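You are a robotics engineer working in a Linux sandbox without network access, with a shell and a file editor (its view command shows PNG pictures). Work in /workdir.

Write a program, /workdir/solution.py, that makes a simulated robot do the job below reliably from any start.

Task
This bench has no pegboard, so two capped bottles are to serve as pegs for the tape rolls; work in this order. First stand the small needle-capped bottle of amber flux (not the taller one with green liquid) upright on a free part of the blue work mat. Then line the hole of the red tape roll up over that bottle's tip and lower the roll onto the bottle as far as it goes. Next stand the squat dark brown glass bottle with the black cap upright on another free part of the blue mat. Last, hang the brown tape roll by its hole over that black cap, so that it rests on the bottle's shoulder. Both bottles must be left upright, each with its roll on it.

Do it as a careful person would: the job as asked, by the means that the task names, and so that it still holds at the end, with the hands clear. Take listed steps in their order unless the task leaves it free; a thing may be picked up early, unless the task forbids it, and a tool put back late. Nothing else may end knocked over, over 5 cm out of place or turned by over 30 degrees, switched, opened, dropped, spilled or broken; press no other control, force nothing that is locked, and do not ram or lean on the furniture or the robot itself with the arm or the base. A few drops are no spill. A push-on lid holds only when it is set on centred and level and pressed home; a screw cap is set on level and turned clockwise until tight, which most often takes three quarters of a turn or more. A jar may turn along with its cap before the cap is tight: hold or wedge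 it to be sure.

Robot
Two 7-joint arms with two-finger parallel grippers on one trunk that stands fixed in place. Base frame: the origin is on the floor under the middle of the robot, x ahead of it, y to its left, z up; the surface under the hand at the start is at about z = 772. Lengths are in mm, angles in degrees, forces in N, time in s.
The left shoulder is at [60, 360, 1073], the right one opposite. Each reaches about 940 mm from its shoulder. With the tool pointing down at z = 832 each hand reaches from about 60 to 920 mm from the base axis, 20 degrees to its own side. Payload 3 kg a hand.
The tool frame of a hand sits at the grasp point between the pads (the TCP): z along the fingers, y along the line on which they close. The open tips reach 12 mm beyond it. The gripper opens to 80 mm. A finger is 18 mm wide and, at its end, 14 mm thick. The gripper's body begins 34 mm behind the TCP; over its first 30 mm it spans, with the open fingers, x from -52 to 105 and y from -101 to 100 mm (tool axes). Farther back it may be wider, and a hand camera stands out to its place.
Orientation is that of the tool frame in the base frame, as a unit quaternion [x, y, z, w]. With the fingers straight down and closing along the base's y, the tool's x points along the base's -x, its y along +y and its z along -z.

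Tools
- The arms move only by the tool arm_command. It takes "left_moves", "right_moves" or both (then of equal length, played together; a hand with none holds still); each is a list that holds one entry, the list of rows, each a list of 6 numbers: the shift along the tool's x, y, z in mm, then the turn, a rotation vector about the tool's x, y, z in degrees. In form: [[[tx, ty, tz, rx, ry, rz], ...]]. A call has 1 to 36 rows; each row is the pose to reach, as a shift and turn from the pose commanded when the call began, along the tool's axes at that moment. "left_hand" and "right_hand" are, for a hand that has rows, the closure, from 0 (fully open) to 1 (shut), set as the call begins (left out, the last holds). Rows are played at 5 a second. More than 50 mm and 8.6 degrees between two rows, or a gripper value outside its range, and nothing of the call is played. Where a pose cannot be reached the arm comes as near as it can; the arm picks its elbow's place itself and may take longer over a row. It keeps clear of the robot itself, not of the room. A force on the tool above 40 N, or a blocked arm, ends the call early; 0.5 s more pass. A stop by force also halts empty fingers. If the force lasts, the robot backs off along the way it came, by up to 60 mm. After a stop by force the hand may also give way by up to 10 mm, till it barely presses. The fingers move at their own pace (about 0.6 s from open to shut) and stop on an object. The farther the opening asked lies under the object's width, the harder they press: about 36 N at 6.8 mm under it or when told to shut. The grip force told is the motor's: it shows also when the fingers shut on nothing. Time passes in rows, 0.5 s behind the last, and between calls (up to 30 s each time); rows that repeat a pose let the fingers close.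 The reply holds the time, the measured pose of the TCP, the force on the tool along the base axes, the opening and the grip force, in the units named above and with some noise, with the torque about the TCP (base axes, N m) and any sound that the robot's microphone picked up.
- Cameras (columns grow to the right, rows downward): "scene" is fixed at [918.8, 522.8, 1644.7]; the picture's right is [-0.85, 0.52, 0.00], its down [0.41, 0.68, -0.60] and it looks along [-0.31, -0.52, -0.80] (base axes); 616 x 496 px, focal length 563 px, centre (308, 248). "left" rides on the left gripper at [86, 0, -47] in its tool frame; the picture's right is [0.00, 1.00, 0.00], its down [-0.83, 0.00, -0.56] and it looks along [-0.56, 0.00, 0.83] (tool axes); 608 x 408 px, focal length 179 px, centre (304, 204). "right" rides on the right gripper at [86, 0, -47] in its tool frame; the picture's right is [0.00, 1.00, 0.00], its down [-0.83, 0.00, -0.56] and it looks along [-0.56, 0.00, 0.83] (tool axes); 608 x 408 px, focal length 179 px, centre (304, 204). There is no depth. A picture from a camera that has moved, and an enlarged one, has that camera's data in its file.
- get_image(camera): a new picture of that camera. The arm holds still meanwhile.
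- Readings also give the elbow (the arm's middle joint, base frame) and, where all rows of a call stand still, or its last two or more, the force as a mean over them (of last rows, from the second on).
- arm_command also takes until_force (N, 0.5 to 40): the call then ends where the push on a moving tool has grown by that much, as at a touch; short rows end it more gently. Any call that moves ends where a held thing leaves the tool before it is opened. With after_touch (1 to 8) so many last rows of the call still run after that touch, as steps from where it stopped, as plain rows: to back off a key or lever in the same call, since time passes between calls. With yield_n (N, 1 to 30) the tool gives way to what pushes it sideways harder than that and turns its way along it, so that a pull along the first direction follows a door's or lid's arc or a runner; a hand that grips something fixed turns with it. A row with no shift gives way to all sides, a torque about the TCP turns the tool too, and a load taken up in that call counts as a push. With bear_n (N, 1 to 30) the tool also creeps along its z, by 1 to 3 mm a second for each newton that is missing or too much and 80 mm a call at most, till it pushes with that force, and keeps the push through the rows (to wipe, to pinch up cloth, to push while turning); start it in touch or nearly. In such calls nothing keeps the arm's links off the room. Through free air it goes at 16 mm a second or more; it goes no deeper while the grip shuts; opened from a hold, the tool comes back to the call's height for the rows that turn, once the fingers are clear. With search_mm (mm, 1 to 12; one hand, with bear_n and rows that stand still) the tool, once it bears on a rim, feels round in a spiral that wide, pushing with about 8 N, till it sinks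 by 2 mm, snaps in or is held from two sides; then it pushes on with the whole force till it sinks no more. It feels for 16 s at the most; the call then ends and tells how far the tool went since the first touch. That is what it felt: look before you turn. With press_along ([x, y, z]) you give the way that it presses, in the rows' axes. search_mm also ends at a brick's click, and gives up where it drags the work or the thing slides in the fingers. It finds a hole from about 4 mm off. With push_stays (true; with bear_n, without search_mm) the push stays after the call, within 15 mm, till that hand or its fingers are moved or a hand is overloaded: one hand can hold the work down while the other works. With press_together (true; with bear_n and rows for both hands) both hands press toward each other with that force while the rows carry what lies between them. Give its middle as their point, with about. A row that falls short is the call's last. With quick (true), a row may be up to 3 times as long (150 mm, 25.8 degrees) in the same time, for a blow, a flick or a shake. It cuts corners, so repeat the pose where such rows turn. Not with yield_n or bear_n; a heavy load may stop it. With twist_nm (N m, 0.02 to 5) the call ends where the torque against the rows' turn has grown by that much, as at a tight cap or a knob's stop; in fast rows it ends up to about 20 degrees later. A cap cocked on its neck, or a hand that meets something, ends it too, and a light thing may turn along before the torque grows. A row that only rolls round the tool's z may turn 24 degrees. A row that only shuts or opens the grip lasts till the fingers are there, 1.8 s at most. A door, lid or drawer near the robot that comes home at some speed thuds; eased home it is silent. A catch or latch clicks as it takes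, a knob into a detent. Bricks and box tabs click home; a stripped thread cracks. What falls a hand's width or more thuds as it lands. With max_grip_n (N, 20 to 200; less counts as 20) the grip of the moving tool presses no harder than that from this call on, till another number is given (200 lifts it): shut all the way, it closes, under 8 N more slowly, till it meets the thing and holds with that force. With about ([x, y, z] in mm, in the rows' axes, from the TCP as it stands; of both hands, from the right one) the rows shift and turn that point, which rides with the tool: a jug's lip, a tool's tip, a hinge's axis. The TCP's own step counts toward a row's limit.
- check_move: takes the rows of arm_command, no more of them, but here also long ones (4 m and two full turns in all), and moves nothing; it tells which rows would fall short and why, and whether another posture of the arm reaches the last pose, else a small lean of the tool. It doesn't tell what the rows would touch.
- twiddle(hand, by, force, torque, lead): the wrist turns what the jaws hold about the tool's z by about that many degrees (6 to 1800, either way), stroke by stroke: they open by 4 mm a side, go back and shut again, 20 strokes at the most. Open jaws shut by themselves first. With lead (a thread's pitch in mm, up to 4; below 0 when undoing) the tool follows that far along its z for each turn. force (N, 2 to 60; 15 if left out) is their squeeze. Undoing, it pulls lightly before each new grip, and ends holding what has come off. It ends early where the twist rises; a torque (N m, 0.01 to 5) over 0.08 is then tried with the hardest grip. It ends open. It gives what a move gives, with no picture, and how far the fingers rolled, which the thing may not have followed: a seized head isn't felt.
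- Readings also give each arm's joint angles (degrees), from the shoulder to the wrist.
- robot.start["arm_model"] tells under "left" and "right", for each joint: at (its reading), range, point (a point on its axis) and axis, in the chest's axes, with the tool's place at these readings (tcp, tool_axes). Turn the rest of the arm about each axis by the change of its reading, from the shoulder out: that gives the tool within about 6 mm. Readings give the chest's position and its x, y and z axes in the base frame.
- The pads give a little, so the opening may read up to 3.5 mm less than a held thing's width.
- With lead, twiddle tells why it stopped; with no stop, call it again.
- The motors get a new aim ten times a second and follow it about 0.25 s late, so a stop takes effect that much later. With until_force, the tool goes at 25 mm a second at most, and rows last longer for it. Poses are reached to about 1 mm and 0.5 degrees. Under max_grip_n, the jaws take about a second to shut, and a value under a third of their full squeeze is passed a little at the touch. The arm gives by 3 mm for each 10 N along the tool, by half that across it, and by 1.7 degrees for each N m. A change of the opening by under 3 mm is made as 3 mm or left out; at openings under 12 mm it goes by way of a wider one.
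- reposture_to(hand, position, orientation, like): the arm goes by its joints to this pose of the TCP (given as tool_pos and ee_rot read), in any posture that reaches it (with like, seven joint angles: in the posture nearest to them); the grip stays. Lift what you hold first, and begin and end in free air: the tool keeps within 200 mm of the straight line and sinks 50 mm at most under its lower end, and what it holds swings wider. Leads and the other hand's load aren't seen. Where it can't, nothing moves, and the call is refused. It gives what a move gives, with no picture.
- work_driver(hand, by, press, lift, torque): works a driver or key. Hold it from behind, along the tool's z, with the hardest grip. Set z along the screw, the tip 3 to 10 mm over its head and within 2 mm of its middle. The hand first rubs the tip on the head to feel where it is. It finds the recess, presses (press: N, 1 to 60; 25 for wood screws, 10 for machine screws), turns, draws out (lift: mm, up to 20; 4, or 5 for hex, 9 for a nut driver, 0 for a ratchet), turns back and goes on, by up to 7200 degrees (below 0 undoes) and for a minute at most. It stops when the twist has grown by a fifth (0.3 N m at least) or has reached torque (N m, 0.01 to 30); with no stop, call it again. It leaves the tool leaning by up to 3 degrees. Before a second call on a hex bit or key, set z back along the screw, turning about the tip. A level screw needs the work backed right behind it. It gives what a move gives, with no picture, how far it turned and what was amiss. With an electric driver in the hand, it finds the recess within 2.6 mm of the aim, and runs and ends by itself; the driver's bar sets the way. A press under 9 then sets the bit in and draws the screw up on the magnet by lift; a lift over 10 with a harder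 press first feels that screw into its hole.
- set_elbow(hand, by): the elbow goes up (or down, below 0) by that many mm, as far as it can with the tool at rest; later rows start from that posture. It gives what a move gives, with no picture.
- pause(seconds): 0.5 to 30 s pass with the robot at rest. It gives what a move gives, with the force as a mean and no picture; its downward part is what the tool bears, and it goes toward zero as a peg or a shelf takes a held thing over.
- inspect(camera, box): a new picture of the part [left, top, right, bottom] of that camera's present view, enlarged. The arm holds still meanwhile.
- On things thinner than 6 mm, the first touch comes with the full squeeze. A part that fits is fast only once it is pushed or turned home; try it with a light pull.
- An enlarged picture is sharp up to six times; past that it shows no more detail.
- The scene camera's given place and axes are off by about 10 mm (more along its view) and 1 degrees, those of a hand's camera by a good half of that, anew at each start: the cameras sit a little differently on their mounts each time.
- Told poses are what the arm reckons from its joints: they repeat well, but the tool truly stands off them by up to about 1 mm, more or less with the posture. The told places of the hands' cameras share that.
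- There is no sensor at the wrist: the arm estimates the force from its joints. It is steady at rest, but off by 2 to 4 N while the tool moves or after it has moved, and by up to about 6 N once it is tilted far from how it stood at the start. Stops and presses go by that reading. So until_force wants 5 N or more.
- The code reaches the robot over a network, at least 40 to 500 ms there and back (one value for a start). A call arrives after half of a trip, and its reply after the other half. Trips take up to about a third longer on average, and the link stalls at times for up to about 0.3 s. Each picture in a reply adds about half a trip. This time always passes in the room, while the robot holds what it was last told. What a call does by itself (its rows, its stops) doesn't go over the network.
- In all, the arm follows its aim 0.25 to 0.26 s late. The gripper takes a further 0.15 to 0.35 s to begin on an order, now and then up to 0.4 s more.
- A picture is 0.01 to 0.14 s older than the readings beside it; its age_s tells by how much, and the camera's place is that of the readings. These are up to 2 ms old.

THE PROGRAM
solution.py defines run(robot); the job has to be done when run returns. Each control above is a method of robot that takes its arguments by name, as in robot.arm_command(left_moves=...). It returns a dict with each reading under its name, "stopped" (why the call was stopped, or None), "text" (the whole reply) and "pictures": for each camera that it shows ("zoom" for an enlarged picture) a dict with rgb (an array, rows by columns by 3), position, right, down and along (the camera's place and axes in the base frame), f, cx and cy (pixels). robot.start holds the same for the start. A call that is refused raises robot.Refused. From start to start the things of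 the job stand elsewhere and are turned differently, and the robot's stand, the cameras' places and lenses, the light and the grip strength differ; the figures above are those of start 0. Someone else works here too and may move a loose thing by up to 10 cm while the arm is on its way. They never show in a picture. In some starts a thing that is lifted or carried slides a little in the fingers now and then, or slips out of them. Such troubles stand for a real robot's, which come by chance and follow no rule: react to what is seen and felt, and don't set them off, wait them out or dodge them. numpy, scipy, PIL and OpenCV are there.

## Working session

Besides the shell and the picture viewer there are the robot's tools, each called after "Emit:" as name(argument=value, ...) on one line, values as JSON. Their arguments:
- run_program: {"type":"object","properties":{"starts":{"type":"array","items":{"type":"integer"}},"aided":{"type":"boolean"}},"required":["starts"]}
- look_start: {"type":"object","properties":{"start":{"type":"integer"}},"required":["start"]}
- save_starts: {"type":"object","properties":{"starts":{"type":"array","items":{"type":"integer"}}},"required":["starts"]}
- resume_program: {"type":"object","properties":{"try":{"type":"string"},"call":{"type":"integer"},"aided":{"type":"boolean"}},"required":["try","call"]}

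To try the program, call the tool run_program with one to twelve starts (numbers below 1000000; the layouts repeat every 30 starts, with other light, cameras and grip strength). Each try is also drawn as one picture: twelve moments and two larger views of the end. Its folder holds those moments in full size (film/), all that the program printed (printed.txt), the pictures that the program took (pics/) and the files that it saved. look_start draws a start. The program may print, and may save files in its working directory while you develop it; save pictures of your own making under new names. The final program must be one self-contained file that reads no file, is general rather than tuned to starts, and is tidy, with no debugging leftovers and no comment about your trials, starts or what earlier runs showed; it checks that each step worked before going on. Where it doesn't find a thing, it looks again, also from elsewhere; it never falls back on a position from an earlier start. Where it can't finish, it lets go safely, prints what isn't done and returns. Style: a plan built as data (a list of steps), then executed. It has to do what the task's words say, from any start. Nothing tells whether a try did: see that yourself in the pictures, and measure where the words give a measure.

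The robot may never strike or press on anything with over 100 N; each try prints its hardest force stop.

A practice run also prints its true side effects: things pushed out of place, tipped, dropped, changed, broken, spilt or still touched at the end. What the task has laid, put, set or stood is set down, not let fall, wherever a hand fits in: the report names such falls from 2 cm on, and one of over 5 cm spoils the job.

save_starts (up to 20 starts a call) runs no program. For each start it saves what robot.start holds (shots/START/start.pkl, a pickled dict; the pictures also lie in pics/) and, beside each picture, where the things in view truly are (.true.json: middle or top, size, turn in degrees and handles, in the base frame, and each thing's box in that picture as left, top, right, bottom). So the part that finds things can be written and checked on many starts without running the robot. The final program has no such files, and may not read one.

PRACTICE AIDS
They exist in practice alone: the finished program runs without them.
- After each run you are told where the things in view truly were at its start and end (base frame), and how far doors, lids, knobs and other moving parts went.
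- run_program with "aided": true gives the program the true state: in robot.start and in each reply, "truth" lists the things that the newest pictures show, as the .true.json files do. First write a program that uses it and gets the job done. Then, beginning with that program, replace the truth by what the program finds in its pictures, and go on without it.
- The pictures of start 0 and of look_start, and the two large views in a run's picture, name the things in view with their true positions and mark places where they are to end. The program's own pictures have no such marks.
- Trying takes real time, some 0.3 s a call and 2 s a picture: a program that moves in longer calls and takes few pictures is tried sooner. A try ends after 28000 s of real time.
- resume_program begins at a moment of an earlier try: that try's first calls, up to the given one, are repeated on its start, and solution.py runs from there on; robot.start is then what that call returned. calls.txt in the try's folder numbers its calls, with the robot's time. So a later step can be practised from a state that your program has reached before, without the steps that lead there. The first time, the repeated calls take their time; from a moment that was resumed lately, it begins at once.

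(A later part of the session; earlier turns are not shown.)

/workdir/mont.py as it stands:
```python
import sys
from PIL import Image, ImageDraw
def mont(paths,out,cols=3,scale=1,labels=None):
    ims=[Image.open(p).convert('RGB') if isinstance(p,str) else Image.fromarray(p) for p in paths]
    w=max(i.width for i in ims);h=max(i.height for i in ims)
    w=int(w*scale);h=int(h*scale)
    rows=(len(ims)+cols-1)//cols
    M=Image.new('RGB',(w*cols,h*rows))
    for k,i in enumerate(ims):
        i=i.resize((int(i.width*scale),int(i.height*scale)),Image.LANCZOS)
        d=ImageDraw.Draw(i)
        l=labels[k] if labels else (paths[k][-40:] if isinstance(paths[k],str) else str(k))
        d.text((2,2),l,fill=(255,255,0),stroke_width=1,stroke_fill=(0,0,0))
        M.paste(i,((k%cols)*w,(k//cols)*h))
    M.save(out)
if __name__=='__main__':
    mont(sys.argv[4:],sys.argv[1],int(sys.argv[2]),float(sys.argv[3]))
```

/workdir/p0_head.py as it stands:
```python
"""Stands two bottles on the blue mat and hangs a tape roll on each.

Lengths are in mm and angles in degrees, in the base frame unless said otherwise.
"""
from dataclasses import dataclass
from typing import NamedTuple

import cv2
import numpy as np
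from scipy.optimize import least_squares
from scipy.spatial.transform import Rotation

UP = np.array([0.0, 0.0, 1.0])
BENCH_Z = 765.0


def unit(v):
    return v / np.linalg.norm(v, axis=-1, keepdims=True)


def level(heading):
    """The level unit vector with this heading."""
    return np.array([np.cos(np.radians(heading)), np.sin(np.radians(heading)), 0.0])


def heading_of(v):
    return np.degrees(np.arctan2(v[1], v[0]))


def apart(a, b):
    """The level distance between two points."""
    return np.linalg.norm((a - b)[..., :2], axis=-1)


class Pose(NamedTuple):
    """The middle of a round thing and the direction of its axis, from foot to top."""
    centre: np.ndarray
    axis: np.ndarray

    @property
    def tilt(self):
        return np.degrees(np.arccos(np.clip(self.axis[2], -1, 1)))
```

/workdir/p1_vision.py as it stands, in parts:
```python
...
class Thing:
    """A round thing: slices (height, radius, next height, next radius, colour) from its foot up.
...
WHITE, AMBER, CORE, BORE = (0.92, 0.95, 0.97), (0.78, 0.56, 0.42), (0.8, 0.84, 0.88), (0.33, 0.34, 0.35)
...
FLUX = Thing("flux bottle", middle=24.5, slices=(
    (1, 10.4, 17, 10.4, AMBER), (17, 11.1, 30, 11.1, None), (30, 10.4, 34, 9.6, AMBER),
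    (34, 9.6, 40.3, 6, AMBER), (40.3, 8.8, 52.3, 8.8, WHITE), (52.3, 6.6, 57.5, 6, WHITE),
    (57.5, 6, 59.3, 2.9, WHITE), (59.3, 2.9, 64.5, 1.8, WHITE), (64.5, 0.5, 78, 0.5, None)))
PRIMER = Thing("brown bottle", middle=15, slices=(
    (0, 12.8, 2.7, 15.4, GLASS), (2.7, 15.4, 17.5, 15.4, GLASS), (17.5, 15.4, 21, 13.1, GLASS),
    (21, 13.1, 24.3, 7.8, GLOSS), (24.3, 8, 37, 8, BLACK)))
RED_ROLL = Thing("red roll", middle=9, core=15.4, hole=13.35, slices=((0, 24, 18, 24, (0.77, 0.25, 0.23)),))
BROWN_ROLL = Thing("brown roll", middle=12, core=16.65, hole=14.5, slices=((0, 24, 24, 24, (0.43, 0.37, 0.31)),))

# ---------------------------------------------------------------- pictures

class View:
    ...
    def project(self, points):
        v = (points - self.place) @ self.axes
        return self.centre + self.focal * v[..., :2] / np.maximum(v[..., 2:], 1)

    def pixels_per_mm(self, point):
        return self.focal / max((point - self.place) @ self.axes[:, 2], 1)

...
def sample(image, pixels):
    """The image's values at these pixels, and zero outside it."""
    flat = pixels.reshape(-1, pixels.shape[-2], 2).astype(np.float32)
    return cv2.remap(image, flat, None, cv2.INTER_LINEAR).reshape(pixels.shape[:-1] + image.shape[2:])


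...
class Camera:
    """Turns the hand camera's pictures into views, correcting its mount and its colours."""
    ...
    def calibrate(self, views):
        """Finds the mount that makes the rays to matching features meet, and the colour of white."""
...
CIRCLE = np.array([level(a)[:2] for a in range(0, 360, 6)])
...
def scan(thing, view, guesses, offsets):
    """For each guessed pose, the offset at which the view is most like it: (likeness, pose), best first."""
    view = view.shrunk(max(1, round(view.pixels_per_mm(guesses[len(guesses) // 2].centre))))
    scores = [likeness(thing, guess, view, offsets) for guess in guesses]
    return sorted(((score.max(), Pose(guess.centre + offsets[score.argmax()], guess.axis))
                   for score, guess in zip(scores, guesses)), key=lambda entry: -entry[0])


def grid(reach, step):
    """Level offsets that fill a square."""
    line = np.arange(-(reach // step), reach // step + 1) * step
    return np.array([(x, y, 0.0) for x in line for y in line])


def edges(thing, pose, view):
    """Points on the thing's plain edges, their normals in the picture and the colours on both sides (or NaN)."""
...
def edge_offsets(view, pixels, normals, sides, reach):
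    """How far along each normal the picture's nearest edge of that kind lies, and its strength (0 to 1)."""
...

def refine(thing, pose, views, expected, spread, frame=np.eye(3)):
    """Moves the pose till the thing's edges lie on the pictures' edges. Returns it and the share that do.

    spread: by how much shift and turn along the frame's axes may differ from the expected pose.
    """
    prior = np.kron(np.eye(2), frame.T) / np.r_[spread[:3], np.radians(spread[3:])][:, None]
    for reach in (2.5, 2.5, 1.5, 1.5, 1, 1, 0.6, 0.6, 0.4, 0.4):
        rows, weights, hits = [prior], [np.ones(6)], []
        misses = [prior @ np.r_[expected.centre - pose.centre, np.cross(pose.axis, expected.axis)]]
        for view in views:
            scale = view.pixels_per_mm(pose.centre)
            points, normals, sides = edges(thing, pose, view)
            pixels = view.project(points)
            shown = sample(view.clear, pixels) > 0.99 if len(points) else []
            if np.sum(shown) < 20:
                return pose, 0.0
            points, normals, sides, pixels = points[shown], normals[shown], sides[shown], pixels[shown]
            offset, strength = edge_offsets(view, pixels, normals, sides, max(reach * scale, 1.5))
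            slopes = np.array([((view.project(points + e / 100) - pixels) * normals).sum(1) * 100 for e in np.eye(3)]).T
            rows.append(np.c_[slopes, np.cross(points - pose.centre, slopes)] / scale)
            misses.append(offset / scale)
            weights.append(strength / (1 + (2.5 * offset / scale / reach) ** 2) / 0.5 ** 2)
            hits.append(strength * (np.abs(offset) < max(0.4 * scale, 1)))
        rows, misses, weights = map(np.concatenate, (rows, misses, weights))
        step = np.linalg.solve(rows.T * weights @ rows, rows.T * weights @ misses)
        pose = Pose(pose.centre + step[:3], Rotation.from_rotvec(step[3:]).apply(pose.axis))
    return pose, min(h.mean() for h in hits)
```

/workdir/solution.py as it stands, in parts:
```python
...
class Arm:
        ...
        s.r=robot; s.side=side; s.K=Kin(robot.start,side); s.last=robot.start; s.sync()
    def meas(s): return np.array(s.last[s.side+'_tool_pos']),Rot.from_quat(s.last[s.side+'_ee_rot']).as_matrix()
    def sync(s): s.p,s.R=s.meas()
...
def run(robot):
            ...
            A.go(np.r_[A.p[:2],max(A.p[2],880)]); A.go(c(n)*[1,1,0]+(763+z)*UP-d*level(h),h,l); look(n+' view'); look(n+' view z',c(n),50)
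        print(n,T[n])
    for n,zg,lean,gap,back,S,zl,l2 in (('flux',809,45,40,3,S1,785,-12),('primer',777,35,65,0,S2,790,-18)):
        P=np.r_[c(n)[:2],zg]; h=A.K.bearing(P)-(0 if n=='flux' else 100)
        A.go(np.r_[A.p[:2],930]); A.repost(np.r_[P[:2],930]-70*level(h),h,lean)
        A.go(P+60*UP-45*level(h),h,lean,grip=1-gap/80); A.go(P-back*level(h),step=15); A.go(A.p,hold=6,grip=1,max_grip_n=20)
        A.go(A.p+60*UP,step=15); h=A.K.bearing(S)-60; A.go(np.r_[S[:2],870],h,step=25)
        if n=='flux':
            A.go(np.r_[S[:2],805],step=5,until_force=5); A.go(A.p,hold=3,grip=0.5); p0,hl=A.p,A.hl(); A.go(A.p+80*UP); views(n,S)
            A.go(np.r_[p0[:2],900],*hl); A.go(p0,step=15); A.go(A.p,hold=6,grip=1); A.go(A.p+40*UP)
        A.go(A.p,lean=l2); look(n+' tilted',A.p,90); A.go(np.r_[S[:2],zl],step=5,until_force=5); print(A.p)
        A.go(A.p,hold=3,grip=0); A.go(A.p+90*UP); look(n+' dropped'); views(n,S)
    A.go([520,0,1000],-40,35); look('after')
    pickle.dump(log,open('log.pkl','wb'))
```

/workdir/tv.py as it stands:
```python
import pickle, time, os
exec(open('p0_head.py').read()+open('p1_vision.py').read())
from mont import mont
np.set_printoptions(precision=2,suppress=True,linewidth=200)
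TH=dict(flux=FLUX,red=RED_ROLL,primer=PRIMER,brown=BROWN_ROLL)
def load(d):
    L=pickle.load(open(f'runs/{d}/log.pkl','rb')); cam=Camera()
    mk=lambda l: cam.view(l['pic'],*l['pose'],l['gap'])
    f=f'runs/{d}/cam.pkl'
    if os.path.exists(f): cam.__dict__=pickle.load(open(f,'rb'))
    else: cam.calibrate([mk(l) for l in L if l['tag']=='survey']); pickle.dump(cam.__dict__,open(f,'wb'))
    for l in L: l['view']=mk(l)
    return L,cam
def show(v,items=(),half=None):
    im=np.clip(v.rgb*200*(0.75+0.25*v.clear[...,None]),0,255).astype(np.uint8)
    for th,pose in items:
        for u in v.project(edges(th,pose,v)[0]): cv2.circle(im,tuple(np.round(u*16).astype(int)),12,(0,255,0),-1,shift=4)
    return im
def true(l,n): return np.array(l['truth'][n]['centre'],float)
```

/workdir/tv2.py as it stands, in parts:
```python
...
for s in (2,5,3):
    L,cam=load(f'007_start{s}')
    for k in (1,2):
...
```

View /workdir/v/a.png

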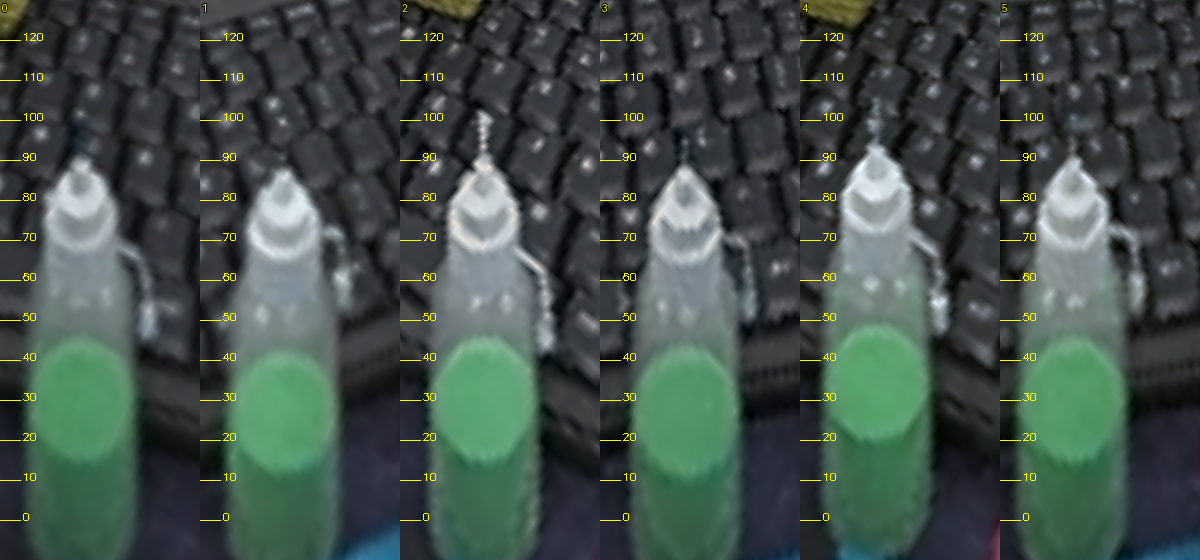

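```bash
cd /workdir && python3 - <<'E'
s=open('p1_vision.py').read()
s=s.replace('''RED_ROLL = Thing(''','''GREEN_BOTTLE = Thing("green bottle", middle=40, slices=(
    (0, 13, 30, 13, (0.42, 0.76, 0.54)), (30, 13, 64, 10, None), (64, 8.8, 76, 8.8, WHITE),
    (76, 6.6, 88, 2, WHITE), (88, 0.5, 101, 0.5, None)))
RED_ROLL = Thing(''')
a=s.index('def refine(')
s=s[:a]+'''def refine(thing, pose, view, spread, frame):
    """Moves the pose till the thing's edges lie on the picture's edges. Returns it and the share that do.

    spread: by how much its shift and turn along the frame's axes may be off.
    """
    prior, guess = np.kron(np.eye(2), frame.T) / np.r_[spread[:3], np.radians(spread[3:])][:, None], pose
    for reach in (2.5, 2.5, 1.5, 1.5, 1, 1, 0.6, 0.6, 0.4, 0.4):
        scale = view.pixels_per_mm(pose.centre)
        points, normals, sides = edges(thing, pose, view)
        shown = sample(view.clear, view.project(points)) > 0.99 if len(points) else []
        if np.sum(shown) < 40:
            return pose, 0.0
        points, normals, pixels = points[shown], normals[shown], view.project(points[shown])
        offsets, strengths = edge_offsets(view, pixels, normals, sides[shown], max(reach * scale, 1.5))
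        slopes = np.array([((view.project(points + e / 100) - pixels) * normals).sum(1) * 100 for e in np.eye(3)]).T
        rows = np.r_[prior, np.c_[slopes, np.cross(points - pose.centre, slopes)] / scale]
        misses = np.r_[prior @ np.r_[guess.centre - pose.centre, np.cross(pose.axis, guess.axis)], offsets / scale]
        weights = np.r_[np.ones(6), 4 * strengths / (1 + (2.5 * offsets / scale / reach) ** 2)]
        step = np.linalg.solve(rows.T * weights @ rows, rows.T * weights @ misses)
        pose = Pose(pose.centre + step[:3], Rotation.from_rotvec(step[3:]).apply(pose.axis))
    return pose, np.mean(strengths * (np.abs(offsets) < max(0.4 * scale, 1)))


def is_blue(rgb):
    red, green, blue = np.moveaxis(rgb, -1, 0)
    return (red < 0.55 * blue) & (green > 0.6 * blue) & (green < 1.05 * blue) & (blue > 0.4)


def tether_direction(pose, view):
    """The way from the flux bottle's axis to the cover on its tether, which shows white against the mat."""
    ways = np.array([level(a) for a in range(0, 360, 2)])
    rings = pose.centre + (TETHER_TOP - FLUX.middle) * UP + np.multiply.outer((13.0, 13.8, 14.6), ways)
    whiteness = sample(view.rgb, view.project(rings))[..., 0].mean(0)
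    whiteness = sum(np.roll(whiteness, k) for k in range(-3, 4))
    return ways[whiteness.argmax()]


# ---------------------------------------------------------------- the bench

class Bench:
    """A plan of the bench in cells: where the mat is bare, and where other things lie about."""
    CELL, CLUTTER_HEIGHT = 4, 45

    def __init__(self, views):
        self.cells = (grid(440, self.CELL) + [600, 0, BENCH_Z]).reshape(221, 221, 3)
        pixels = [view.project(self.cells) for view in views]
        weights = np.array([sample(v.clear, p) / np.linalg.norm(self.cells - v.place, axis=2) ** 4
                            for v, p in zip(views, pixels)])[..., None]
        rgb = (np.array([sample(v.rgb, p) for v, p in zip(views, pixels)]) * weights).sum(0) / (weights.sum(0) + 1e-20)
        self.bare = is_blue(rgb)
        ratio = (rgb + 0.01) / np.median(rgb[~self.bare & (self.cells[..., 0] < 600) & (rgb.sum(2) > 0)], axis=0)
        table = (ratio.max(2) < 1.25 * ratio.min(2)) & (np.abs(np.log(ratio.mean(2))) < 0.5)
        self.clutter = cv2.morphologyEx(np.uint8(~self.bare & ~table), cv2.MORPH_OPEN, np.ones((4, 4)))
        count, labels = cv2.connectedComponents(cv2.morphologyEx(np.uint8(self.bare), cv2.MORPH_OPEN, np.ones((3, 3))))
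        sizes = np.bincount(labels.ravel())[1:]
        self.mat = np.zeros(labels.shape, np.uint8)
        if count > 1:
            cv2.fillConvexPoly(self.mat, cv2.convexHull(cv2.findNonZero(np.uint8(labels == 1 + sizes.argmax()))), 1)

    def index(self, points):
        cell = np.round((points - self.cells[0, 0])[..., :2] / self.CELL).astype(int)
        return tuple(np.moveaxis(np.clip(cell, 0, len(self.cells) - 1), -1, 0))

    def on_mat(self, pose, radius):
        return self.mat[self.index(pose.centre + radius * np.c_[CIRCLE, np.zeros(len(CIRCLE))])].all()

    def heights(self, poses):
        """How high things reach in each cell, with these things among them."""
        heights = BENCH_Z - 20 + (self.CLUTTER_HEIGHT + 20.0) * self.clutter
        for thing, pose in poses.items():
            for height in np.arange(0, thing.height + 1, 4.0):
                point = pose.centre + (height - thing.middle) * pose.axis
                top = point[2] + 4 + thing.radius * np.sin(np.radians(pose.tilt))
                heights = np.maximum(heights, top * (apart(self.cells, point) < thing.radius + 8))
        return heights

    def free_spot(self, poses, leave_room):
        """The roomiest bare spot of the mat, or the far one of the roomiest pair if a second is to follow."""
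        room = cv2.distanceTransform(np.uint8(self.bare & (self.mat > 0)), cv2.DIST_L2, 5) * self.CELL
        for pose in poses.values():
            room = np.minimum(room, apart(self.cells, pose.centre) / 2.8)
        if room.max() < 25:
            raise Setback("no free part of the mat is to be seen")
        spots, room = self.cells[room > room.max() / 2], room[room > room.max() / 2]
        room = room - 0.03 * apart(spots, np.zeros(3))
        if not leave_room:
            return spots[room.argmax()]
        pairs = np.minimum(np.minimum.outer(room, room), apart(spots[:, None], spots) / 2.8 - 0.03 * apart(spots, 0 * UP))
        return max(spots[list(np.unravel_index(pairs.argmax(), pairs.shape))], key=lambda spot: spot[1])


'''
s=s.replace("PRIMER = Thing(","TETHER_TOP, TETHER_REACH = 32.0, 15.5\nPRIMER = Thing(")
open('p1_vision.py','w').write(s)
s=open('p0_head.py').read()
s=s.replace('class Pose(','''class Setback(Exception):
    """Something went wrong that another go may mend."""


class Pose(''')
open('p0_head.py','w').write(s)
E
cat > p2_motion.py <<'E'
# ---------------------------------------------------------------- the arm

def attitude(heading, lean):
    """The tool's axes with its camera's side toward the heading and its fingers raised toward it by the lean."""
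    sin, cos = np.sin(np.radians(lean)), np.cos(np.radians(lean))
    x, z = cos * level(heading) + sin * UP, sin * level(heading) - cos * UP
    return np.c_[x, np.cross(z, x), z]


def hand_points(opening):
    """Points on the sides of the fingers and of the gripper's body that can come lowest, in the tool's axes."""
    fingers = [(x, side * (opening / 2 + y), z) for x in (-9, 9) for side in (-1, 1)
               for y, z in ((0, 12), (7, 12), (14, 12), (0, -10), (20, -10))]
    body = [(x, y, z) for y in range(-100, 101, 10) for x, z in [(x, -34) for x in range(-52, 53, 8)] + [(-52, -64)]]
    camera = [(x, y, -34) for x in range(57, 106, 8) for y in range(-30, 31, 10)]
    return np.array(fingers + body + camera, float)


def depth_below_tcp(lean):
    return -(hand_points(0) @ attitude(0, lean)[2]).min()


class Arm:
    """One arm, moved by the place of its TCP, its heading and its lean."""

    def __init__(self, robot, side):
        self.robot, self.side, self.reply = robot, side, robot.start
        model, chest = robot.start["arm_model"][side], np.array(robot.start["chest axes"]).T
        origin = np.array(robot.start["chest position"])
        self.home, self.limits = np.array(model["at"]), np.array(model["range"])
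        self.pivots, self.pins = model["point"] @ chest.T + origin, unit(model["axis"] @ chest.T)
        self.home_tcp, self.home_axes = chest @ model["tcp"] + origin, chest @ np.array(model["tool_axes"]).T
        self.heading = -180.0
        self.take_reading()

    @property
    def gap(self):
        return self.reply[self.side + "_finger_gap"]

    def measured(self):
        return (np.array(self.reply[self.side + "_tool_pos"]),
                Rotation.from_quat(self.reply[self.side + "_ee_rot"]).as_matrix())

    def take_reading(self):
        """Goes on from where the tool is, rather than from where it was sent."""
        self.position, self.axes = self.measured()
        self.heading += (heading_of(self.axes[:, 1]) + 90 - self.heading + 180) % 360 - 180
        self.lean = np.degrees(np.arctan2(self.axes[2, 0], -self.axes[2, 2]))

    def bearing(self, position):
        return heading_of(position - self.pivots[0])

    def joints_for(self, position, heading, lean):
        """The joint angles that reach this pose with the elbow up, or None."""
        bearing, goal, free = self.bearing(position), attitude(heading, lean), [0, 1, 3, 4, 5, 6]
        joints = np.array([bearing, 45, 0, 100, 0, 35, bearing - heading - 180])
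        for _ in range(40):
            turn, shift, pivots, pins = np.eye(3), np.zeros(3), [], []
            turns = Rotation.from_rotvec(self.pins * np.radians(joints - self.home)[:, None]).as_matrix()
            for own, pivot, pin in zip(turns, self.pivots, self.pins):
                pivots.append(turn @ pivot + shift)
                pins.append(turn @ pin)
                shift, turn = shift + turn @ (pivot - own @ pivot), turn @ own
            tcp = turn @ self.home_tcp + shift
            miss = np.r_[position - tcp, 200 * Rotation.from_matrix(goal @ (turn @ self.home_axes).T).as_rotvec()]
            if miss @ miss < 0.5:
                return joints
            slopes = np.c_[np.cross(pins, tcp - pivots), 200 * np.array(pins)].T[:, free]
            step = np.degrees(np.linalg.solve(slopes.T @ slopes + 20 * np.eye(6), slopes.T @ miss))
            joints[free] += step * min(1, 20 / np.abs(step).max())
            joints[3] = max(joints[3], 28)
        return None

    def strain(self, position, heading, lean):
        """How near this pose takes the arm to its limits or to a stretched wrist: 0 if easy, inf if beyond them."""
        joints = self.joints_for(position, heading, lean)
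        if joints is None:
            return np.inf
        margin = min((joints - self.limits[:, 0]).min(), (self.limits[:, 1] - joints).min(), joints[3] - 24)
        return max(0, 20 - margin) + 0.3 * max(0, 25 - joints[5]) + 0.3 * max(0, abs(joints[4]) - 60) if margin > 3 else np.inf

    def go(self, position, heading=None, lean=None, step=40, rest=1, opening=None, **options):
        """Moves in a straight line, `step` mm a row. Returns whether a touch that was asked for ended it."""
        start = np.r_[self.position, self.heading, self.lean]
        end = np.r_[position, self.heading if heading is None else heading, self.lean if lean is None else lean]
        count = int(np.ceil(max(np.linalg.norm((end - start)[:3]) / step, np.abs(end - start)[3:].sum() / 7.5, 1)))
        path = list(np.linspace(start, end, count + 1)[1:]) + [end] * rest
        if opening is not None:
            options[self.side + "_hand"] = 1 - opening / 80
        for first in range(0, len(path), 20):
            part = path[first:first + 20]
            rows = [np.r_[(pose[:3] - self.position) @ self.axes,
                          Rotation.from_matrix(self.axes.T @ attitude(*pose[3:])).as_rotvec(degrees=True)].tolist()
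                    for pose in part]
            self.reply = self.robot.arm_command(**{self.side + "_moves": [rows]}, **options)
            self.position, (self.heading, self.lean) = part[-1][:3], part[-1][3:]
            self.axes, stopped = attitude(self.heading, self.lean), self.reply["stopped"]
            if stopped or np.abs(self.measured()[0] - self.position).max() > 4:
                self.take_reading()
                if stopped and "until_force" in options and "changed by as much" in stopped:
                    return True
                raise Setback(stopped or "the arm fell short of a pose")
        return False

    def swing(self, position, heading, lean):
        """Goes by the joints to a pose in free air, into the posture with the elbow up."""
        joints = self.joints_for(position, heading, lean)
        if joints is None:
            raise Setback("a pose is out of reach")
        self.reply = self.robot.reposture_to(hand=self.side, position=position.tolist(), like=joints.tolist(),
                                             orientation=Rotation.from_matrix(attitude(heading, lean)).as_quat().tolist())
        self.heading = heading
        self.take_reading()
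        if self.reply["stopped"]:
            raise Setback(self.reply["stopped"])


E
cat > p3_job.py <<'E'
# ---------------------------------------------------------------- the plan

@dataclass(frozen=True)
class Step:
    """Stand a bottle on the mat, or hang a roll on one so that its underside is `rest` above the bottle's foot.

    The thing is gripped `grip` above its foot, where it is `width` wide, with the fingers leaning by `lean`.
    """
    thing: Thing
    grip: float
    width: float
    lean: float
    peg: Thing = None
    rest: float = 0.0

    def __str__(self):
        return f"hang the {self.thing.name} on the {self.peg.name}" if self.peg else f"stand the {self.thing.name} on the mat"


PLAN = [
    Step(FLUX, grip=47, width=17.6, lean=45),
    Step(RED_ROLL, grip=17, width=48, lean=35, peg=FLUX, rest=0),
    Step(PRIMER, grip=17, width=31, lean=15),
    Step(BROWN_ROLL, grip=19, width=48, lean=20, peg=PRIMER, rest=20),
]
PARKED = (400, 520, 1150)
LOOKOUTS = [((480, -60, 1050), -70, 25), ((560, 0, 1020), -20, 35), ((600, 120, 1000), 30, 45),
            ((560, 60, 950), 10, 15), ((450, 80, 1000), -30, 35)]
CAMERA_IN_TOOL = np.array([86.0, 0.0, -47.0])
TRAVEL_Z = BENCH_Z + 180
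GRIP_FORCE, TOUCH_FORCE = 20, 5
GOES_PER_STEP = 6


# ---------------------------------------------------------------- finding things

class Eyes:
    """Looks through the working hand's camera and keeps what is known of the things' poses."""

    def __init__(self, robot, arm):
        self.robot, self.arm, self.camera = robot, arm, Camera()
        self.poses, self.floor = {}, BENCH_Z
        self.wide = self.view = self.bench = None

    def picture(self, point=None, size=0):
        """The whole view, or an enlarged one that shows `size` mm around the point."""
        if point is None:
            reply = self.robot.get_image(camera=self.arm.side)
        else:
            whole, (tcp, axes) = self.robot.start["pictures"][self.arm.side], self.arm.measured()
            frame = np.array(whole["rgb"].shape[1::-1])
            in_tool = Rotation.from_quat(self.robot.start[self.arm.side + "_ee_rot"]).as_matrix().T
            view = self.camera.view(whole, tcp, axes, self.arm.gap)
            view.place = tcp + axes @ in_tool @ (view.place - self.robot.start[self.arm.side + "_tool_pos"])
            view.axes = axes @ in_tool @ view.axes
            half = frame * np.clip(size * view.pixels_per_mm(point) / frame[1], 1 / 12, 1 / 2)
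            middle = np.clip(view.project(point), half, frame - half)
            reply = self.robot.inspect(camera=self.arm.side, box=np.r_[middle - half, middle + half].astype(int).tolist())
        self.shot = (next(iter(reply["pictures"].values())), *self.arm.measured(), self.arm.gap)
        self.view = self.camera.view(*self.shot)
        return self.view

    def survey(self, things):
        """Looks over the bench from several places: calibrates the camera, maps the bench, guesses at the things."""
        shots = []
        for position, heading, lean in LOOKOUTS:
            self.arm.go(position, heading, lean)
            self.picture()
            shots.append(self.shot)
        self.camera.calibrate([self.camera.view(*shot) for shot in shots])
        views = [self.camera.view(*shot) for shot in shots]
        self.bench = Bench(views)
        for thing in things:
            seen = [self.candidates(thing, view, self.bench.cells[110, 110], 400, lying=False) for view in views]
            agreed = [(sum(max([s ** 4 for s, p in found if apart(p.centre, pose.centre) < 15], default=0)
                           for found in seen) + score ** 4, pose) for score, pose in sum(seen, [])]
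            self.poses[thing] = max(agreed, key=lambda entry: entry[0])[1]
            self.bench.clutter[apart(self.bench.cells, self.poses[thing].centre) < 50] = 0

    def candidates(self, thing, view, middle, reach, lying):
        """The likeliest poses of the thing, upright or lying, within reach of a point: (likeness, pose)."""
        axes = [level(a) for a in range(0, 180 if thing.hole else 360, 15)] if lying else [UP]
        middle = np.r_[middle[:2], self.floor + (thing.radius if lying else thing.middle)]
        rough = scan(thing, view, [Pose(middle + o, a) for o in grid(reach, 44) for a in axes], grid(20, 4))[:8]
        fine = sorted((scan(thing, view, [pose], grid(4, 1.3))[0] for _, pose in rough), key=lambda entry: -entry[0])
        return [(score, pose) for i, (score, pose) in enumerate(fine)
                if all(apart(pose.centre, other.centre) > 15 for _, other in fine[:i])]

    def fit(self, thing, guesses, offsets, spread, frame=np.eye(3)):
        """Fits the thing to the newest view, from the best of the guesses. None if it isn't there."""
        fits = []
        for _, pose in scan(thing, self.view, guesses, offsets)[:3]:
            pose, support = refine(thing, pose, self.view, spread, frame)
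            score = scan(thing, self.view, [pose], np.zeros((1, 3)))[0][0]
            fits.append((support + score, pose))
            NOTE('fit', self, thing, pose, support, score)
        merit, pose = max(fits, key=lambda entry: entry[0])
        return pose if merit > 1.05 else None

    def examine(self, thing, guess, tilted=False):
        """Looks closely for the thing at a guessed pose, and notes its pose if it is there."""
        self.picture(guess.centre, np.hypot(thing.height * 0.6, thing.radius) + 14)
        if guess.tilt > 45:
            guesses = [Pose(guess.centre, level(heading_of(guess.axis) + turn)) for turn in (-10, 0, 10)]
            pose = self.fit(thing, guesses, grid(9, 1.5), (20, 20, 3, 10, 10, 10))
        else:
            pose = self.fit(thing, [guess], grid(12, 1), (20, 20, 6, *[10 if tilted else 1] * 3))
        if pose:
            self.poses[thing] = pose
        return pose

    def glance(self, thing, reach=140):
        """Looks for the thing from where the hand is: where it was last, then around there."""
        last = self.poses[thing]
        if self.examine(thing, last):
            return self.poses[thing]
        wide = self.picture()
        for lying in (False, True):
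            for score, guess in self.candidates(thing, wide, last.centre, reach, lying)[:3]:
                if score > 0.35 and self.examine(thing, guess):
                    return self.poses[thing]
        return None

    def in_hand(self, thing, expected):
        """The held thing's pose in the tool's axes. It may have slid or turned between the pads."""
        tcp, axes = self.arm.measured()
        centre, axis = tcp + axes @ expected.centre, axes @ expected.axis
        self.picture((centre + tcp) / 2, np.hypot(thing.height * 0.4, thing.radius) + 12)
        for turns in ((0,), (-36, -24, -12, 0, 12, 24, 36)):
            turned = [Rotation.from_rotvec(turn * axes[:, 1], degrees=True) for turn in turns]
            guesses = [Pose(tcp + turn.apply(centre - tcp) - drop * UP, turn.apply(axis))
                       for turn in turned for drop in ((0,) if len(turns) == 1 else (-5, 0, 5, 10))]
            offsets = np.array([axes @ (x, y, 0) for x in range(-10, 11) for y in (-1.5, 0, 1.5)])
            pose = self.fit(thing, guesses, offsets, (8, 2, 8, 2, 15, 2), axes)
            if pose:
                return Pose((pose.centre - tcp) @ axes, pose.axis @ axes)
        raise Setback(f"the {thing.name} is not to be seen between the fingers")


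# ---------------------------------------------------------------- doing the steps

class Job:
    def __init__(self, robot):
        self.robot, self.arm = robot, Arm(robot, "right")
        self.eyes = Eyes(robot, self.arm)
        self.poses, self.held, self.done = self.eyes.poses, None, set()

    # ---- getting about

    def ground(self, *ignored):
        return self.eyes.bench.heights({t: p for t, p in self.poses.items() if t not in ignored})

    def overlap(self, ground, points):
        return np.maximum(ground[self.eyes.bench.index(points)] - points[..., 2], 0)

    def cost(self, ground, position, heading, lean, opening):
        """How awkward a pose is for the arm, and how far the hand would reach into other things there."""
        hand = position + hand_points(opening) @ attitude(heading, lean).T
        return self.arm.strain(position, heading, lean) + 5 * np.sqrt(self.overlap(ground, hand).sum())

    def headings(self, position):
        return self.arm.bearing(position) - np.arange(-15, 301, 15)

    def rise(self):
        """Draws the hand back along its fingers, and up to the height at which it travels."""
        if self.arm.position[2] < TRAVEL_Z - 60:
            self.arm.go(self.arm.position - 45 * self.arm.axes[:, 2], step=15, rest=0)
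        if self.arm.position[2] < TRAVEL_Z - 20:
            self.arm.go(np.r_[self.arm.position[:2] - 30 * level(self.arm.heading)[:2] * (self.arm.lean > 30), TRAVEL_Z])

    def find(self, thing):
        """Looks for the thing from here, then from above its last place, then all over the bench."""
        if self.eyes.glance(thing):
            return
        last = self.poses[thing].centre
        bearing = self.arm.bearing(last)
        around = [(np.r_[(last - 110 * level(bearing - turn))[:2], TRAVEL_Z], bearing - turn, 30) for turn in (0, 60, 120)]
        for reach, lookouts in ((140, around), (400, LOOKOUTS)):
            for position, heading, lean in lookouts:
                if self.arm.strain(np.array(position), heading, lean) < np.inf:
                    self.rise()
                    self.arm.swing(np.array(position), heading, lean)
                    if self.eyes.glance(thing, reach):
                        return
        raise Setback(f"the {thing.name} is nowhere to be seen")

    # ---- taking hold

    def grasp_for(self, step, opening):
        """The easiest free pose of the hand that takes the thing as it stands or lies: (TCP, heading, lean)."""
        thing, pose = step.thing, self.poses[step.thing]
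        point, ground = pose.centre + (step.grip - thing.middle) * pose.axis, self.ground(thing, step.peg)
        options = []
        for heading in self.headings(point):
            for lean in (step.lean, step.lean + 10, step.lean + 20):
                position = point - 3 * (thing is FLUX) * level(heading)
                turn = abs(heading - self.arm.bearing(point) + 45)
                options.append((self.cost(ground, position, heading, lean, opening) + 3 * abs(lean - step.lean)
                                + 0.03 * turn, position, heading, lean))
        cost, *grasp = min(options, key=lambda option: option[0])
        if cost == np.inf:
            raise Setback(f"the {thing.name} is out of reach")
        return grasp

    def pick(self, step):
        """Closes in on the thing in stages, beginning anew when it is not where it was, and grips it."""
        thing, opening = step.thing, min(step.width + 32, 80) if step.thing is not FLUX else 42
        for _ in range(6):
            position, heading, lean = self.grasp_for(step, opening)
            along, planned = attitude(heading, lean)[:, 2], self.poses[thing]
            self.rise()
            self.arm.swing(position - along * (position[2] - TRAVEL_Z) / along[2], heading, lean)
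            self.find(thing)
            if apart(self.poses[thing].centre, planned.centre) > 15 or self.poses[thing].axis @ planned.axis < 0.95:
                continue
            for standoff, speed in ((60, 40), (0, 15)):
                before = self.poses[thing]
                goal = position + before.centre - planned.centre - standoff * along
                options = {"until_force": 2 * TOUCH_FORCE} if standoff == 0 else {"opening": opening}
                if self.arm.go(goal, heading, lean, step=speed, **options):
                    break
                if not self.eyes.examine(thing, before) or apart(self.poses[thing].centre, before.centre) > 3.5:
                    break
            else:
                self.floor_seen(thing)
                tcp, axes = self.arm.measured()
                self.held = Pose((self.poses[thing].centre - tcp) @ axes * [1, 0, 1], self.poses[thing].axis @ axes)
                self.arm.go(self.arm.position, rest=6, opening=0, max_grip_n=GRIP_FORCE)
                if abs(self.arm.gap - step.width) > 6:
                    raise Setback(f"the fingers missed the {thing.name}")
                return
        raise Setback(f"the {thing.name} could not be taken")

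    def floor_seen(self, thing):
        pass

    # ---- carrying

    def upright_lean(self):
        """The lean at which the held thing is upright."""
        return np.degrees(np.arctan2(self.held.axis[0], -self.held.axis[2]))

    def tcp_for(self, centre, heading, lean):
        return centre - attitude(heading, lean) @ self.held.centre

    def carry(self, step, goal, clearance):
        """Carries the thing till the camera looks down on the goal, where its middle is to come."""
        thing, lean, ground = step.thing, self.upright_lean(), self.ground(step.thing, step.peg)

        def poses_for(heading):
            final = self.tcp_for(goal, heading, lean)
            return final, final + clearance * UP - (attitude(heading, lean) @ CAMERA_IN_TOOL) * [1, 1, 0]

        heading = min(self.headings(goal), key=lambda h: self.cost(ground, poses_for(h)[0], h, lean, step.width + 20)
                      + self.arm.strain(poses_for(h)[1], h, lean) / 2 + 0.03 * abs(h - self.arm.heading))
        end, start = np.r_[poses_for(heading)[1], heading, lean], np.r_[self.arm.position, self.arm.heading, self.arm.lean]
        ring = (thing.radius + 4) * CIRCLE[::5] @ np.array([[0, 1, 0], np.cross([0, 1, 0], self.held.axis)])
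        load = np.concatenate([self.held.centre + (h - thing.middle) * self.held.axis + ring for h in (0, thing.height)])
        load, ground = np.r_[load, hand_points(step.width)], self.ground(thing)
        for height in np.arange(start[2] + 25, TRAVEL_Z + 40, 5):
            path = np.linspace(np.r_[start[:2], height, start[3:]], np.r_[end[:2], max(height, end[2]), end[3:]], 40)
            if not any(self.overlap(ground + 8, pose[:3] + load @ attitude(*pose[3:]).T).any() for pose in path):
                break
        self.arm.go(path[0, :3], step=15, rest=0)
        self.arm.go(path[-1, :3], heading, lean, step=25)
        self.check_hold(step)

    def check_hold(self, step):
        if abs(self.arm.gap - step.width) > 6:
            raise Setback(f"the {step.thing.name} has left the fingers")
        self.held = self.eyes.in_hand(step.thing, self.held)

    def lower(self, centre, speed=2.0):
        """Lowers the held thing's middle toward a point. Returns whether it touched something on the way."""
        self.arm.take_reading()
        return self.arm.go(self.tcp_for(centre, self.arm.heading, self.arm.lean), step=speed, rest=0, until_force=TOUCH_FORCE)

    def held_centre(self):
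        tcp, axes = self.arm.measured()
        return tcp + axes @ self.held.centre

    def let_go(self, step):
        self.poses[step.thing] = Pose(self.held_centre(), self.arm.axes @ self.held.axis)
        self.arm.go(self.arm.position, rest=4, opening=min(step.width + 24, 80))
        self.held = None
        self.arm.go(self.arm.position - 70 * self.arm.axes[:, 2], step=12)

    # ---- the two kinds of step

    def stand(self, step):
        thing, bench = step.thing, self.eyes.bench
        for _ in range(4):
            others = {t: p for t, p in self.poses.items() if t is not thing}
            spot = bench.free_spot(others, leave_room=any(s.peg is None and s is not step and s not in self.done for s in PLAN))
            goal = spot + thing.middle * UP
            self.carry(step, goal, 25)
            view, near = self.eyes.picture(spot, 40), apart(bench.cells, spot) < 24
            bench.bare[near] = is_blue(sample(view.rgb, view.project(bench.cells[near])))
            if bench.bare[near].mean() > 0.9:
                break
        lean = self.upright_lean()
        self.arm.go(self.tcp_for(np.r_[goal[:2], self.held_centre()[2]], self.arm.heading, lean), lean=lean, step=15, rest=0)
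        self.arm.go(self.tcp_for(goal + 10 * UP, self.arm.heading, lean), step=12)
        self.check_hold(step)
        if not self.lower(goal - 14 * UP):
            raise Setback(f"the {thing.name} did not come to stand on the mat")
        self.eyes.floor = self.held_centre()[2] - thing.middle
        self.let_go(step)
        self.find(thing)

    def hang(self, step):
        roll, peg = step.thing, step.peg
        for _ in range(5):
            before = self.poses[peg]
            foot = before.centre - peg.middle * UP
            self.carry(step, foot + (step.rest + roll.middle) * UP, peg.height - step.rest + 12)
            if not self.eyes.glance(peg) or not self.stands(peg):
                raise Setback(f"the {peg.name} does not stand on the mat")
            if apart(self.poses[peg].centre, before.centre) < 5 and abs(self.upright_lean() - self.arm.lean) < 3:
                break
        seen = self.poses[peg]
        foot = np.r_[(seen.centre + (peg.height / 2 - peg.middle) * seen.axis)[:2], self.eyes.floor + roll.middle]
        aside = tether_direction(seen, self.eyes.view) if peg is FLUX else np.zeros(3)
        NOTE('aside', self, aside)
        lean = self.upright_lean()
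        self.arm.go(self.tcp_for(np.r_[foot[:2], self.held_centre()[2]], self.arm.heading, lean), lean=lean, step=15)
        self.check_hold(step)
        if peg is FLUX:
            self.thread(foot, aside)
        else:
            self.lower(foot + (step.rest + 8) * UP, 5) or self.lower(foot + (step.rest - 6) * UP, 1)
        NOTE('down', self, self.held_centre() - foot)
        self.let_go(step)
        self.eyes.examine(roll, self.poses[roll], tilted=True) or self.find(roll)

    def thread(self, foot, aside):
        """Takes the roll down the flux bottle, held toward the tether so that the cover on it passes the hole too."""
        snug = RED_ROLL.hole - FLUX.radius
        for extra, turn in ((1.2, 0), (2.2, 0), (1.5, 15), (1.5, -15), (0.3, 0)):
            way = level(heading_of(aside) + turn)
            blocked = (self.lower(foot + (snug + extra) * way + (TETHER_TOP + 16) * UP, 5)
                       or self.lower(foot + (snug + extra) * way + (TETHER_TOP - 6) * UP, 1.5)
                       or self.lower(foot + snug * way + (TETHER_TOP - 14) * UP, 2)
                       or self.lower(foot + snug * way - 6 * UP, 2))
            NOTE('thread', self, extra, turn, blocked, self.held_centre() - foot)
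            if self.held_centre()[2] < foot[2] + 3:
                return
            self.arm.go(np.r_[self.arm.position[:2], self.arm.position[2] + foot[2] + TETHER_TOP + 16 - self.held_centre()[2]], step=6)

    # ---- checking

    def stands(self, bottle):
        pose = self.poses[bottle]
        return (pose.tilt < 8 and self.eyes.bench.on_mat(pose, bottle.radius)
                and abs(pose.centre[2] - bottle.middle - self.eyes.floor) < 8)

    def holds(self, step):
        """Whether the step's result was there when its things were last seen."""
        if step.peg is None:
            return self.stands(step.thing)
        roll, peg = self.poses[step.thing], self.poses[step.peg]
        return (self.stands(step.peg) and apart(roll.centre, peg.centre) < 8 and roll.tilt < 30
                and roll.centre[2] - step.thing.middle < self.eyes.floor + step.rest + 6)

    def recover(self, step):
        """After a setback: lets go, and looks where things have come to be."""
        if self.held:
            self.poses[step.thing] = Pose(np.r_[self.held_centre()[:2], self.eyes.floor + step.thing.middle], UP)
            self.held = None
        self.arm.go(self.arm.position, rest=3, opening=min(step.width + 32, 80))
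        self.rise()
        self.find(step.thing)


def run(robot):
    job, goes = Job(robot), dict.fromkeys(PLAN, 0)
    Arm(robot, "left").go(PARKED)
    job.eyes.survey([step.thing for step in PLAN] + [GREEN_BOTTLE])
    while True:
        step = next((step for step in PLAN if not job.holds(step)), None)
        if step is None or goes[step] == 3:
            break
        goes[step] += 1
        NOTE('step', job, step)
        try:
            job.pick(step)
            job.hang(step) if step.peg else job.stand(step)
            job.done.add(step)
        except Setback as setback:
            print(f"{step}: {setback}")
            job.recover(step)
    job.rise()
    for step in PLAN:
        if not job.holds(step):
            print(f"not done: {step}")
E
cat > dbg.py <<'E'


# ======== debugging (not part of the final program)
import pickle, time, traceback
LOG=[]; TRUTH={}; TXT=open('dbg.txt','w')
NM={'flux bottle':'flux bottle','double sided tape roll':'red roll','primer bottle':'brown bottle','heat tape roll':'brown roll'}
np.set_printoptions(precision=1,suppress=True,linewidth=200)
def NOTE(kind,me,*a):
    arm=me.arm; t=arm.reply['time_s']
    if kind=='fit':
        th,pose,sup,sc=a; T=TRUTH.get(th.name)
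        s=f"fit {th.name} {pose.centre} tilt {pose.tilt:.1f} sup {sup:.2f} like {sc:.2f}"+(f" err {pose.centre-T['centre']} ttilt {T['tilt']}" if T else '')
        LOG[-1].setdefault('fits',[]).append((th.name,tuple(pose),sup,sc))
    else: s=kind+' '+' '.join(map(str,a))
    print(f"{t:.0f} [{len(LOG)-1}] h{arm.heading:.0f} l{arm.lean:.0f} {s}",file=TXT,flush=True)
    if kind in('thread','down'): print(f"{t:.0f}",s)
class Spy:
    def __init__(s,r): s.r=r; s.start=r.start; s.Refused=r.Refused
    def __getattr__(s,n):
        def f(**k):
            o=getattr(s.r,n)(**k)
            for t in o.get('truth') or []:
                if t['name'] in NM: TRUTH[NM[t['name']]]=t
            if n not in('inspect','get_image'): print(f"   {n} t{o['time_s']} {o['right_tool_pos']} gap {o['right_finger_gap']} F {o['right_wrist_force']} q {np.round(o['right_joint angles']).astype(int)} {(o['stopped'] or '')[:200]} {o.get('sound') or ''}",file=TXT,flush=True)
            return o
        return f
_pic=Eyes.picture
def _picture(self,*a):
    v=_pic(self,*a); LOG.append(dict(shot=self.shot,cam=dict(self.camera.__dict__),truth=dict(TRUTH),t=self.arm.reply['time_s'])); return v
Eyes.picture=_picture
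_run=run
def run(robot):
    t=time.time()
    try: _run(Spy(robot))
    except Exception: print(traceback.format_exc()[-900:])
    finally:
        pickle.dump(LOG,open('log.pkl','wb')); print('pics',len(LOG),'real',round(time.time()-t))
E
cat > build.sh <<'E'
cat p0_head.py p1_vision.py p2_motion.py p3_job.py > body.py
if [ "$1" = final ]; then grep -v "^ *NOTE(" body.py > solution.py; else cat body.py dbg.py > solution.py; fi
python3 -m py_compile solution.py
E
sh build.sh
cat > tv5.py <<'E'
from tv import *
ims=[]
for s in (1,3,4,7):
    L,cam=load(f'007_start{s}'); V=[l['view'] for l in L[:5]]; B=Bench(V)
    im=np.dstack([B.clutter*255,B.mat*120,B.bare*255]).astype(np.uint8)
    a=B.free_spot({},True); b=B.free_spot({FLUX:Pose(a,UP)},False); print(a,b,true(L[4],'mat'))
    im[B.index(a)]=255; im[B.index(b)]=(255,255,0)
    print(scan(GREEN_BOTTLE,V[1],[Pose(np.array([620,0,805.])+o,UP) for o in grid(380,44)],grid(20,4))[:2])
    ims.append(cv2.resize(im[::-1,::-1],None,fx=2,fy=2,interpolation=cv2.INTER_NEAREST))
mont(ims,'v/a.png',4,1)
E
python3 tv5.py
```

```text
[728. 320. 765.] [620. 156. 765.] [700. 200. 763.]
[(np.float64(0.554814836002212), Pose(centre=array([864., 132., 805.]), axis=array([0., 0., 1.]))), (np.float64(0.5184588845492533), Pose(centre=array([860., 132., 805.]), axis=array([0., 0., 1.])))]
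[736. 276. 765.] [620. 108. 765.] [700. 150. 763.]
[(np.float64(0.5942621374584478), Pose(centre=array([864.,  84., 805.]), axis=array([0., 0., 1.]))), (np.float64(0.5162735636729439), Pose(centre=array([ 760., -316.,  805.]), axis=array([0., 0., 1.])))]
[736. 276. 765.] [624. 112. 765.] [700. 150. 763.]
[(np.float64(0.5440987506118915), Pose(centre=array([864.,  88., 805.]), axis=array([0., 0., 1.]))), (np.float64(0.5427569216530054), Pose(centre=array([ 624., -232.,  805.]), axis=array([0., 0., 1.])))]
[728. 268. 765.] [620. 104. 765.] [700. 150. 763.]
[(np.float64(0.5618298042733101), Pose(centre=array([860.,  80., 805.]), axis=array([0., 0., 1.]))), (np.float64(0.5462385147717654), Pose(centre=array([ 620., -244.,  805.]), axis=array([0., 0., 1.])))]
```

View /workdir/v/a.png

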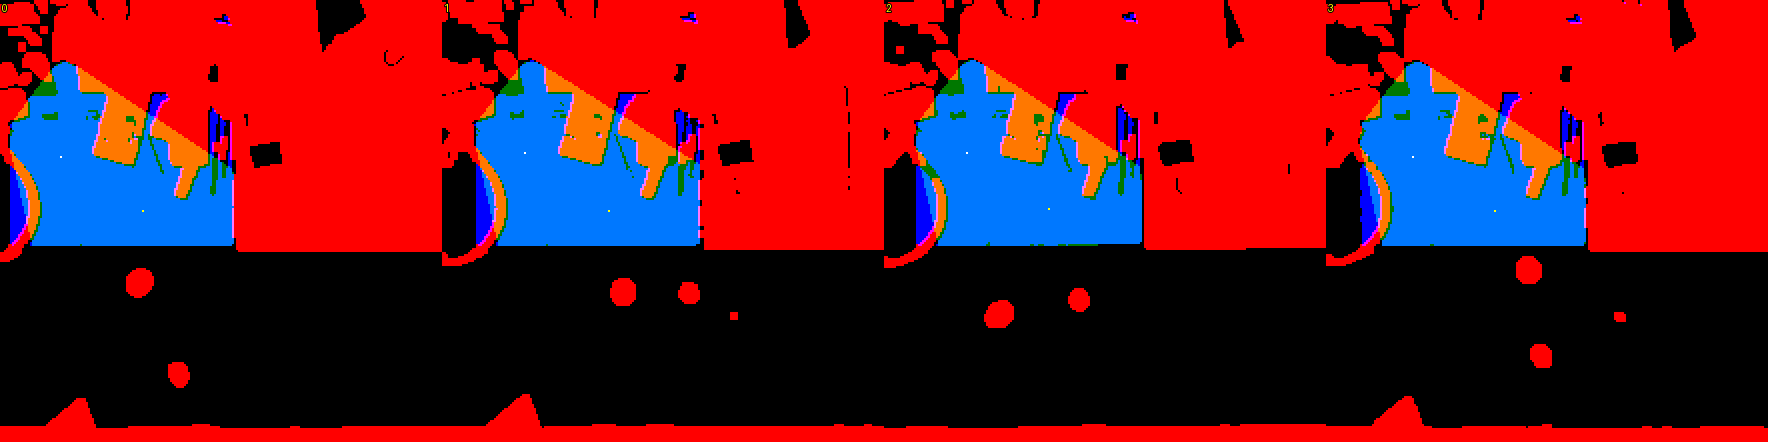

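```bash
cd /workdir && python3 - <<'E'
s=open('p1_vision.py').read()
a=s.index('    def free_spot(')
s=s[:a]+'''    def free_spot(self, poses, shoulder, leave_room):
        """A roomy bare spot of the mat in easy reach; the far one of two such spots if a second is to follow."""
        room = cv2.distanceTransform(np.uint8(self.bare & (self.mat > 0)), cv2.DIST_L2, 5) * self.CELL
        for pose in poses.values():
            room = np.minimum(room, apart(self.cells, pose.centre) / self.SPACING)
        usable = (room > 25) & (apart(self.cells, shoulder) < 840)
        if not usable.any():
            raise Setback("no free part of the mat is to be seen")
        spots, room = self.cells[usable], np.minimum(room[usable], 50)
        effort = 0.02 * apart(spots, shoulder)
        if not leave_room:
            return spots[(room - effort).argmax()]
        pairs = np.minimum(np.minimum.outer(room, room), apart(spots[:, None], spots) / self.SPACING)
        pair = list(np.unravel_index((pairs - np.add.outer(effort, effort)).argmax(), pairs.shape))
        return spots[pair][effort[pair].argmax()]


'''
s=s.replace("CELL, CLUTTER_HEIGHT = 4, 45","CELL, CLUTTER_HEIGHT, SPACING = 4, 45, 2.8").replace("(0.42, 0.76, 0.54)","(0.46, 0.9, 0.64)")
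open('p1_vision.py','w').write(s)
s=open('p3_job.py').read()
s=s.replace("bench.free_spot(others, leave_room","bench.free_spot(others, self.arm.pivots[0], leave_room")
s=s.replace("            self.bench.clutter[apart(","            NOTE('survey', self, thing.name, self.poses[thing].centre)\n            self.bench.clutter[apart(")
open('p3_job.py','w').write(s)
E
sh build.sh
```

```text
(no output)
```

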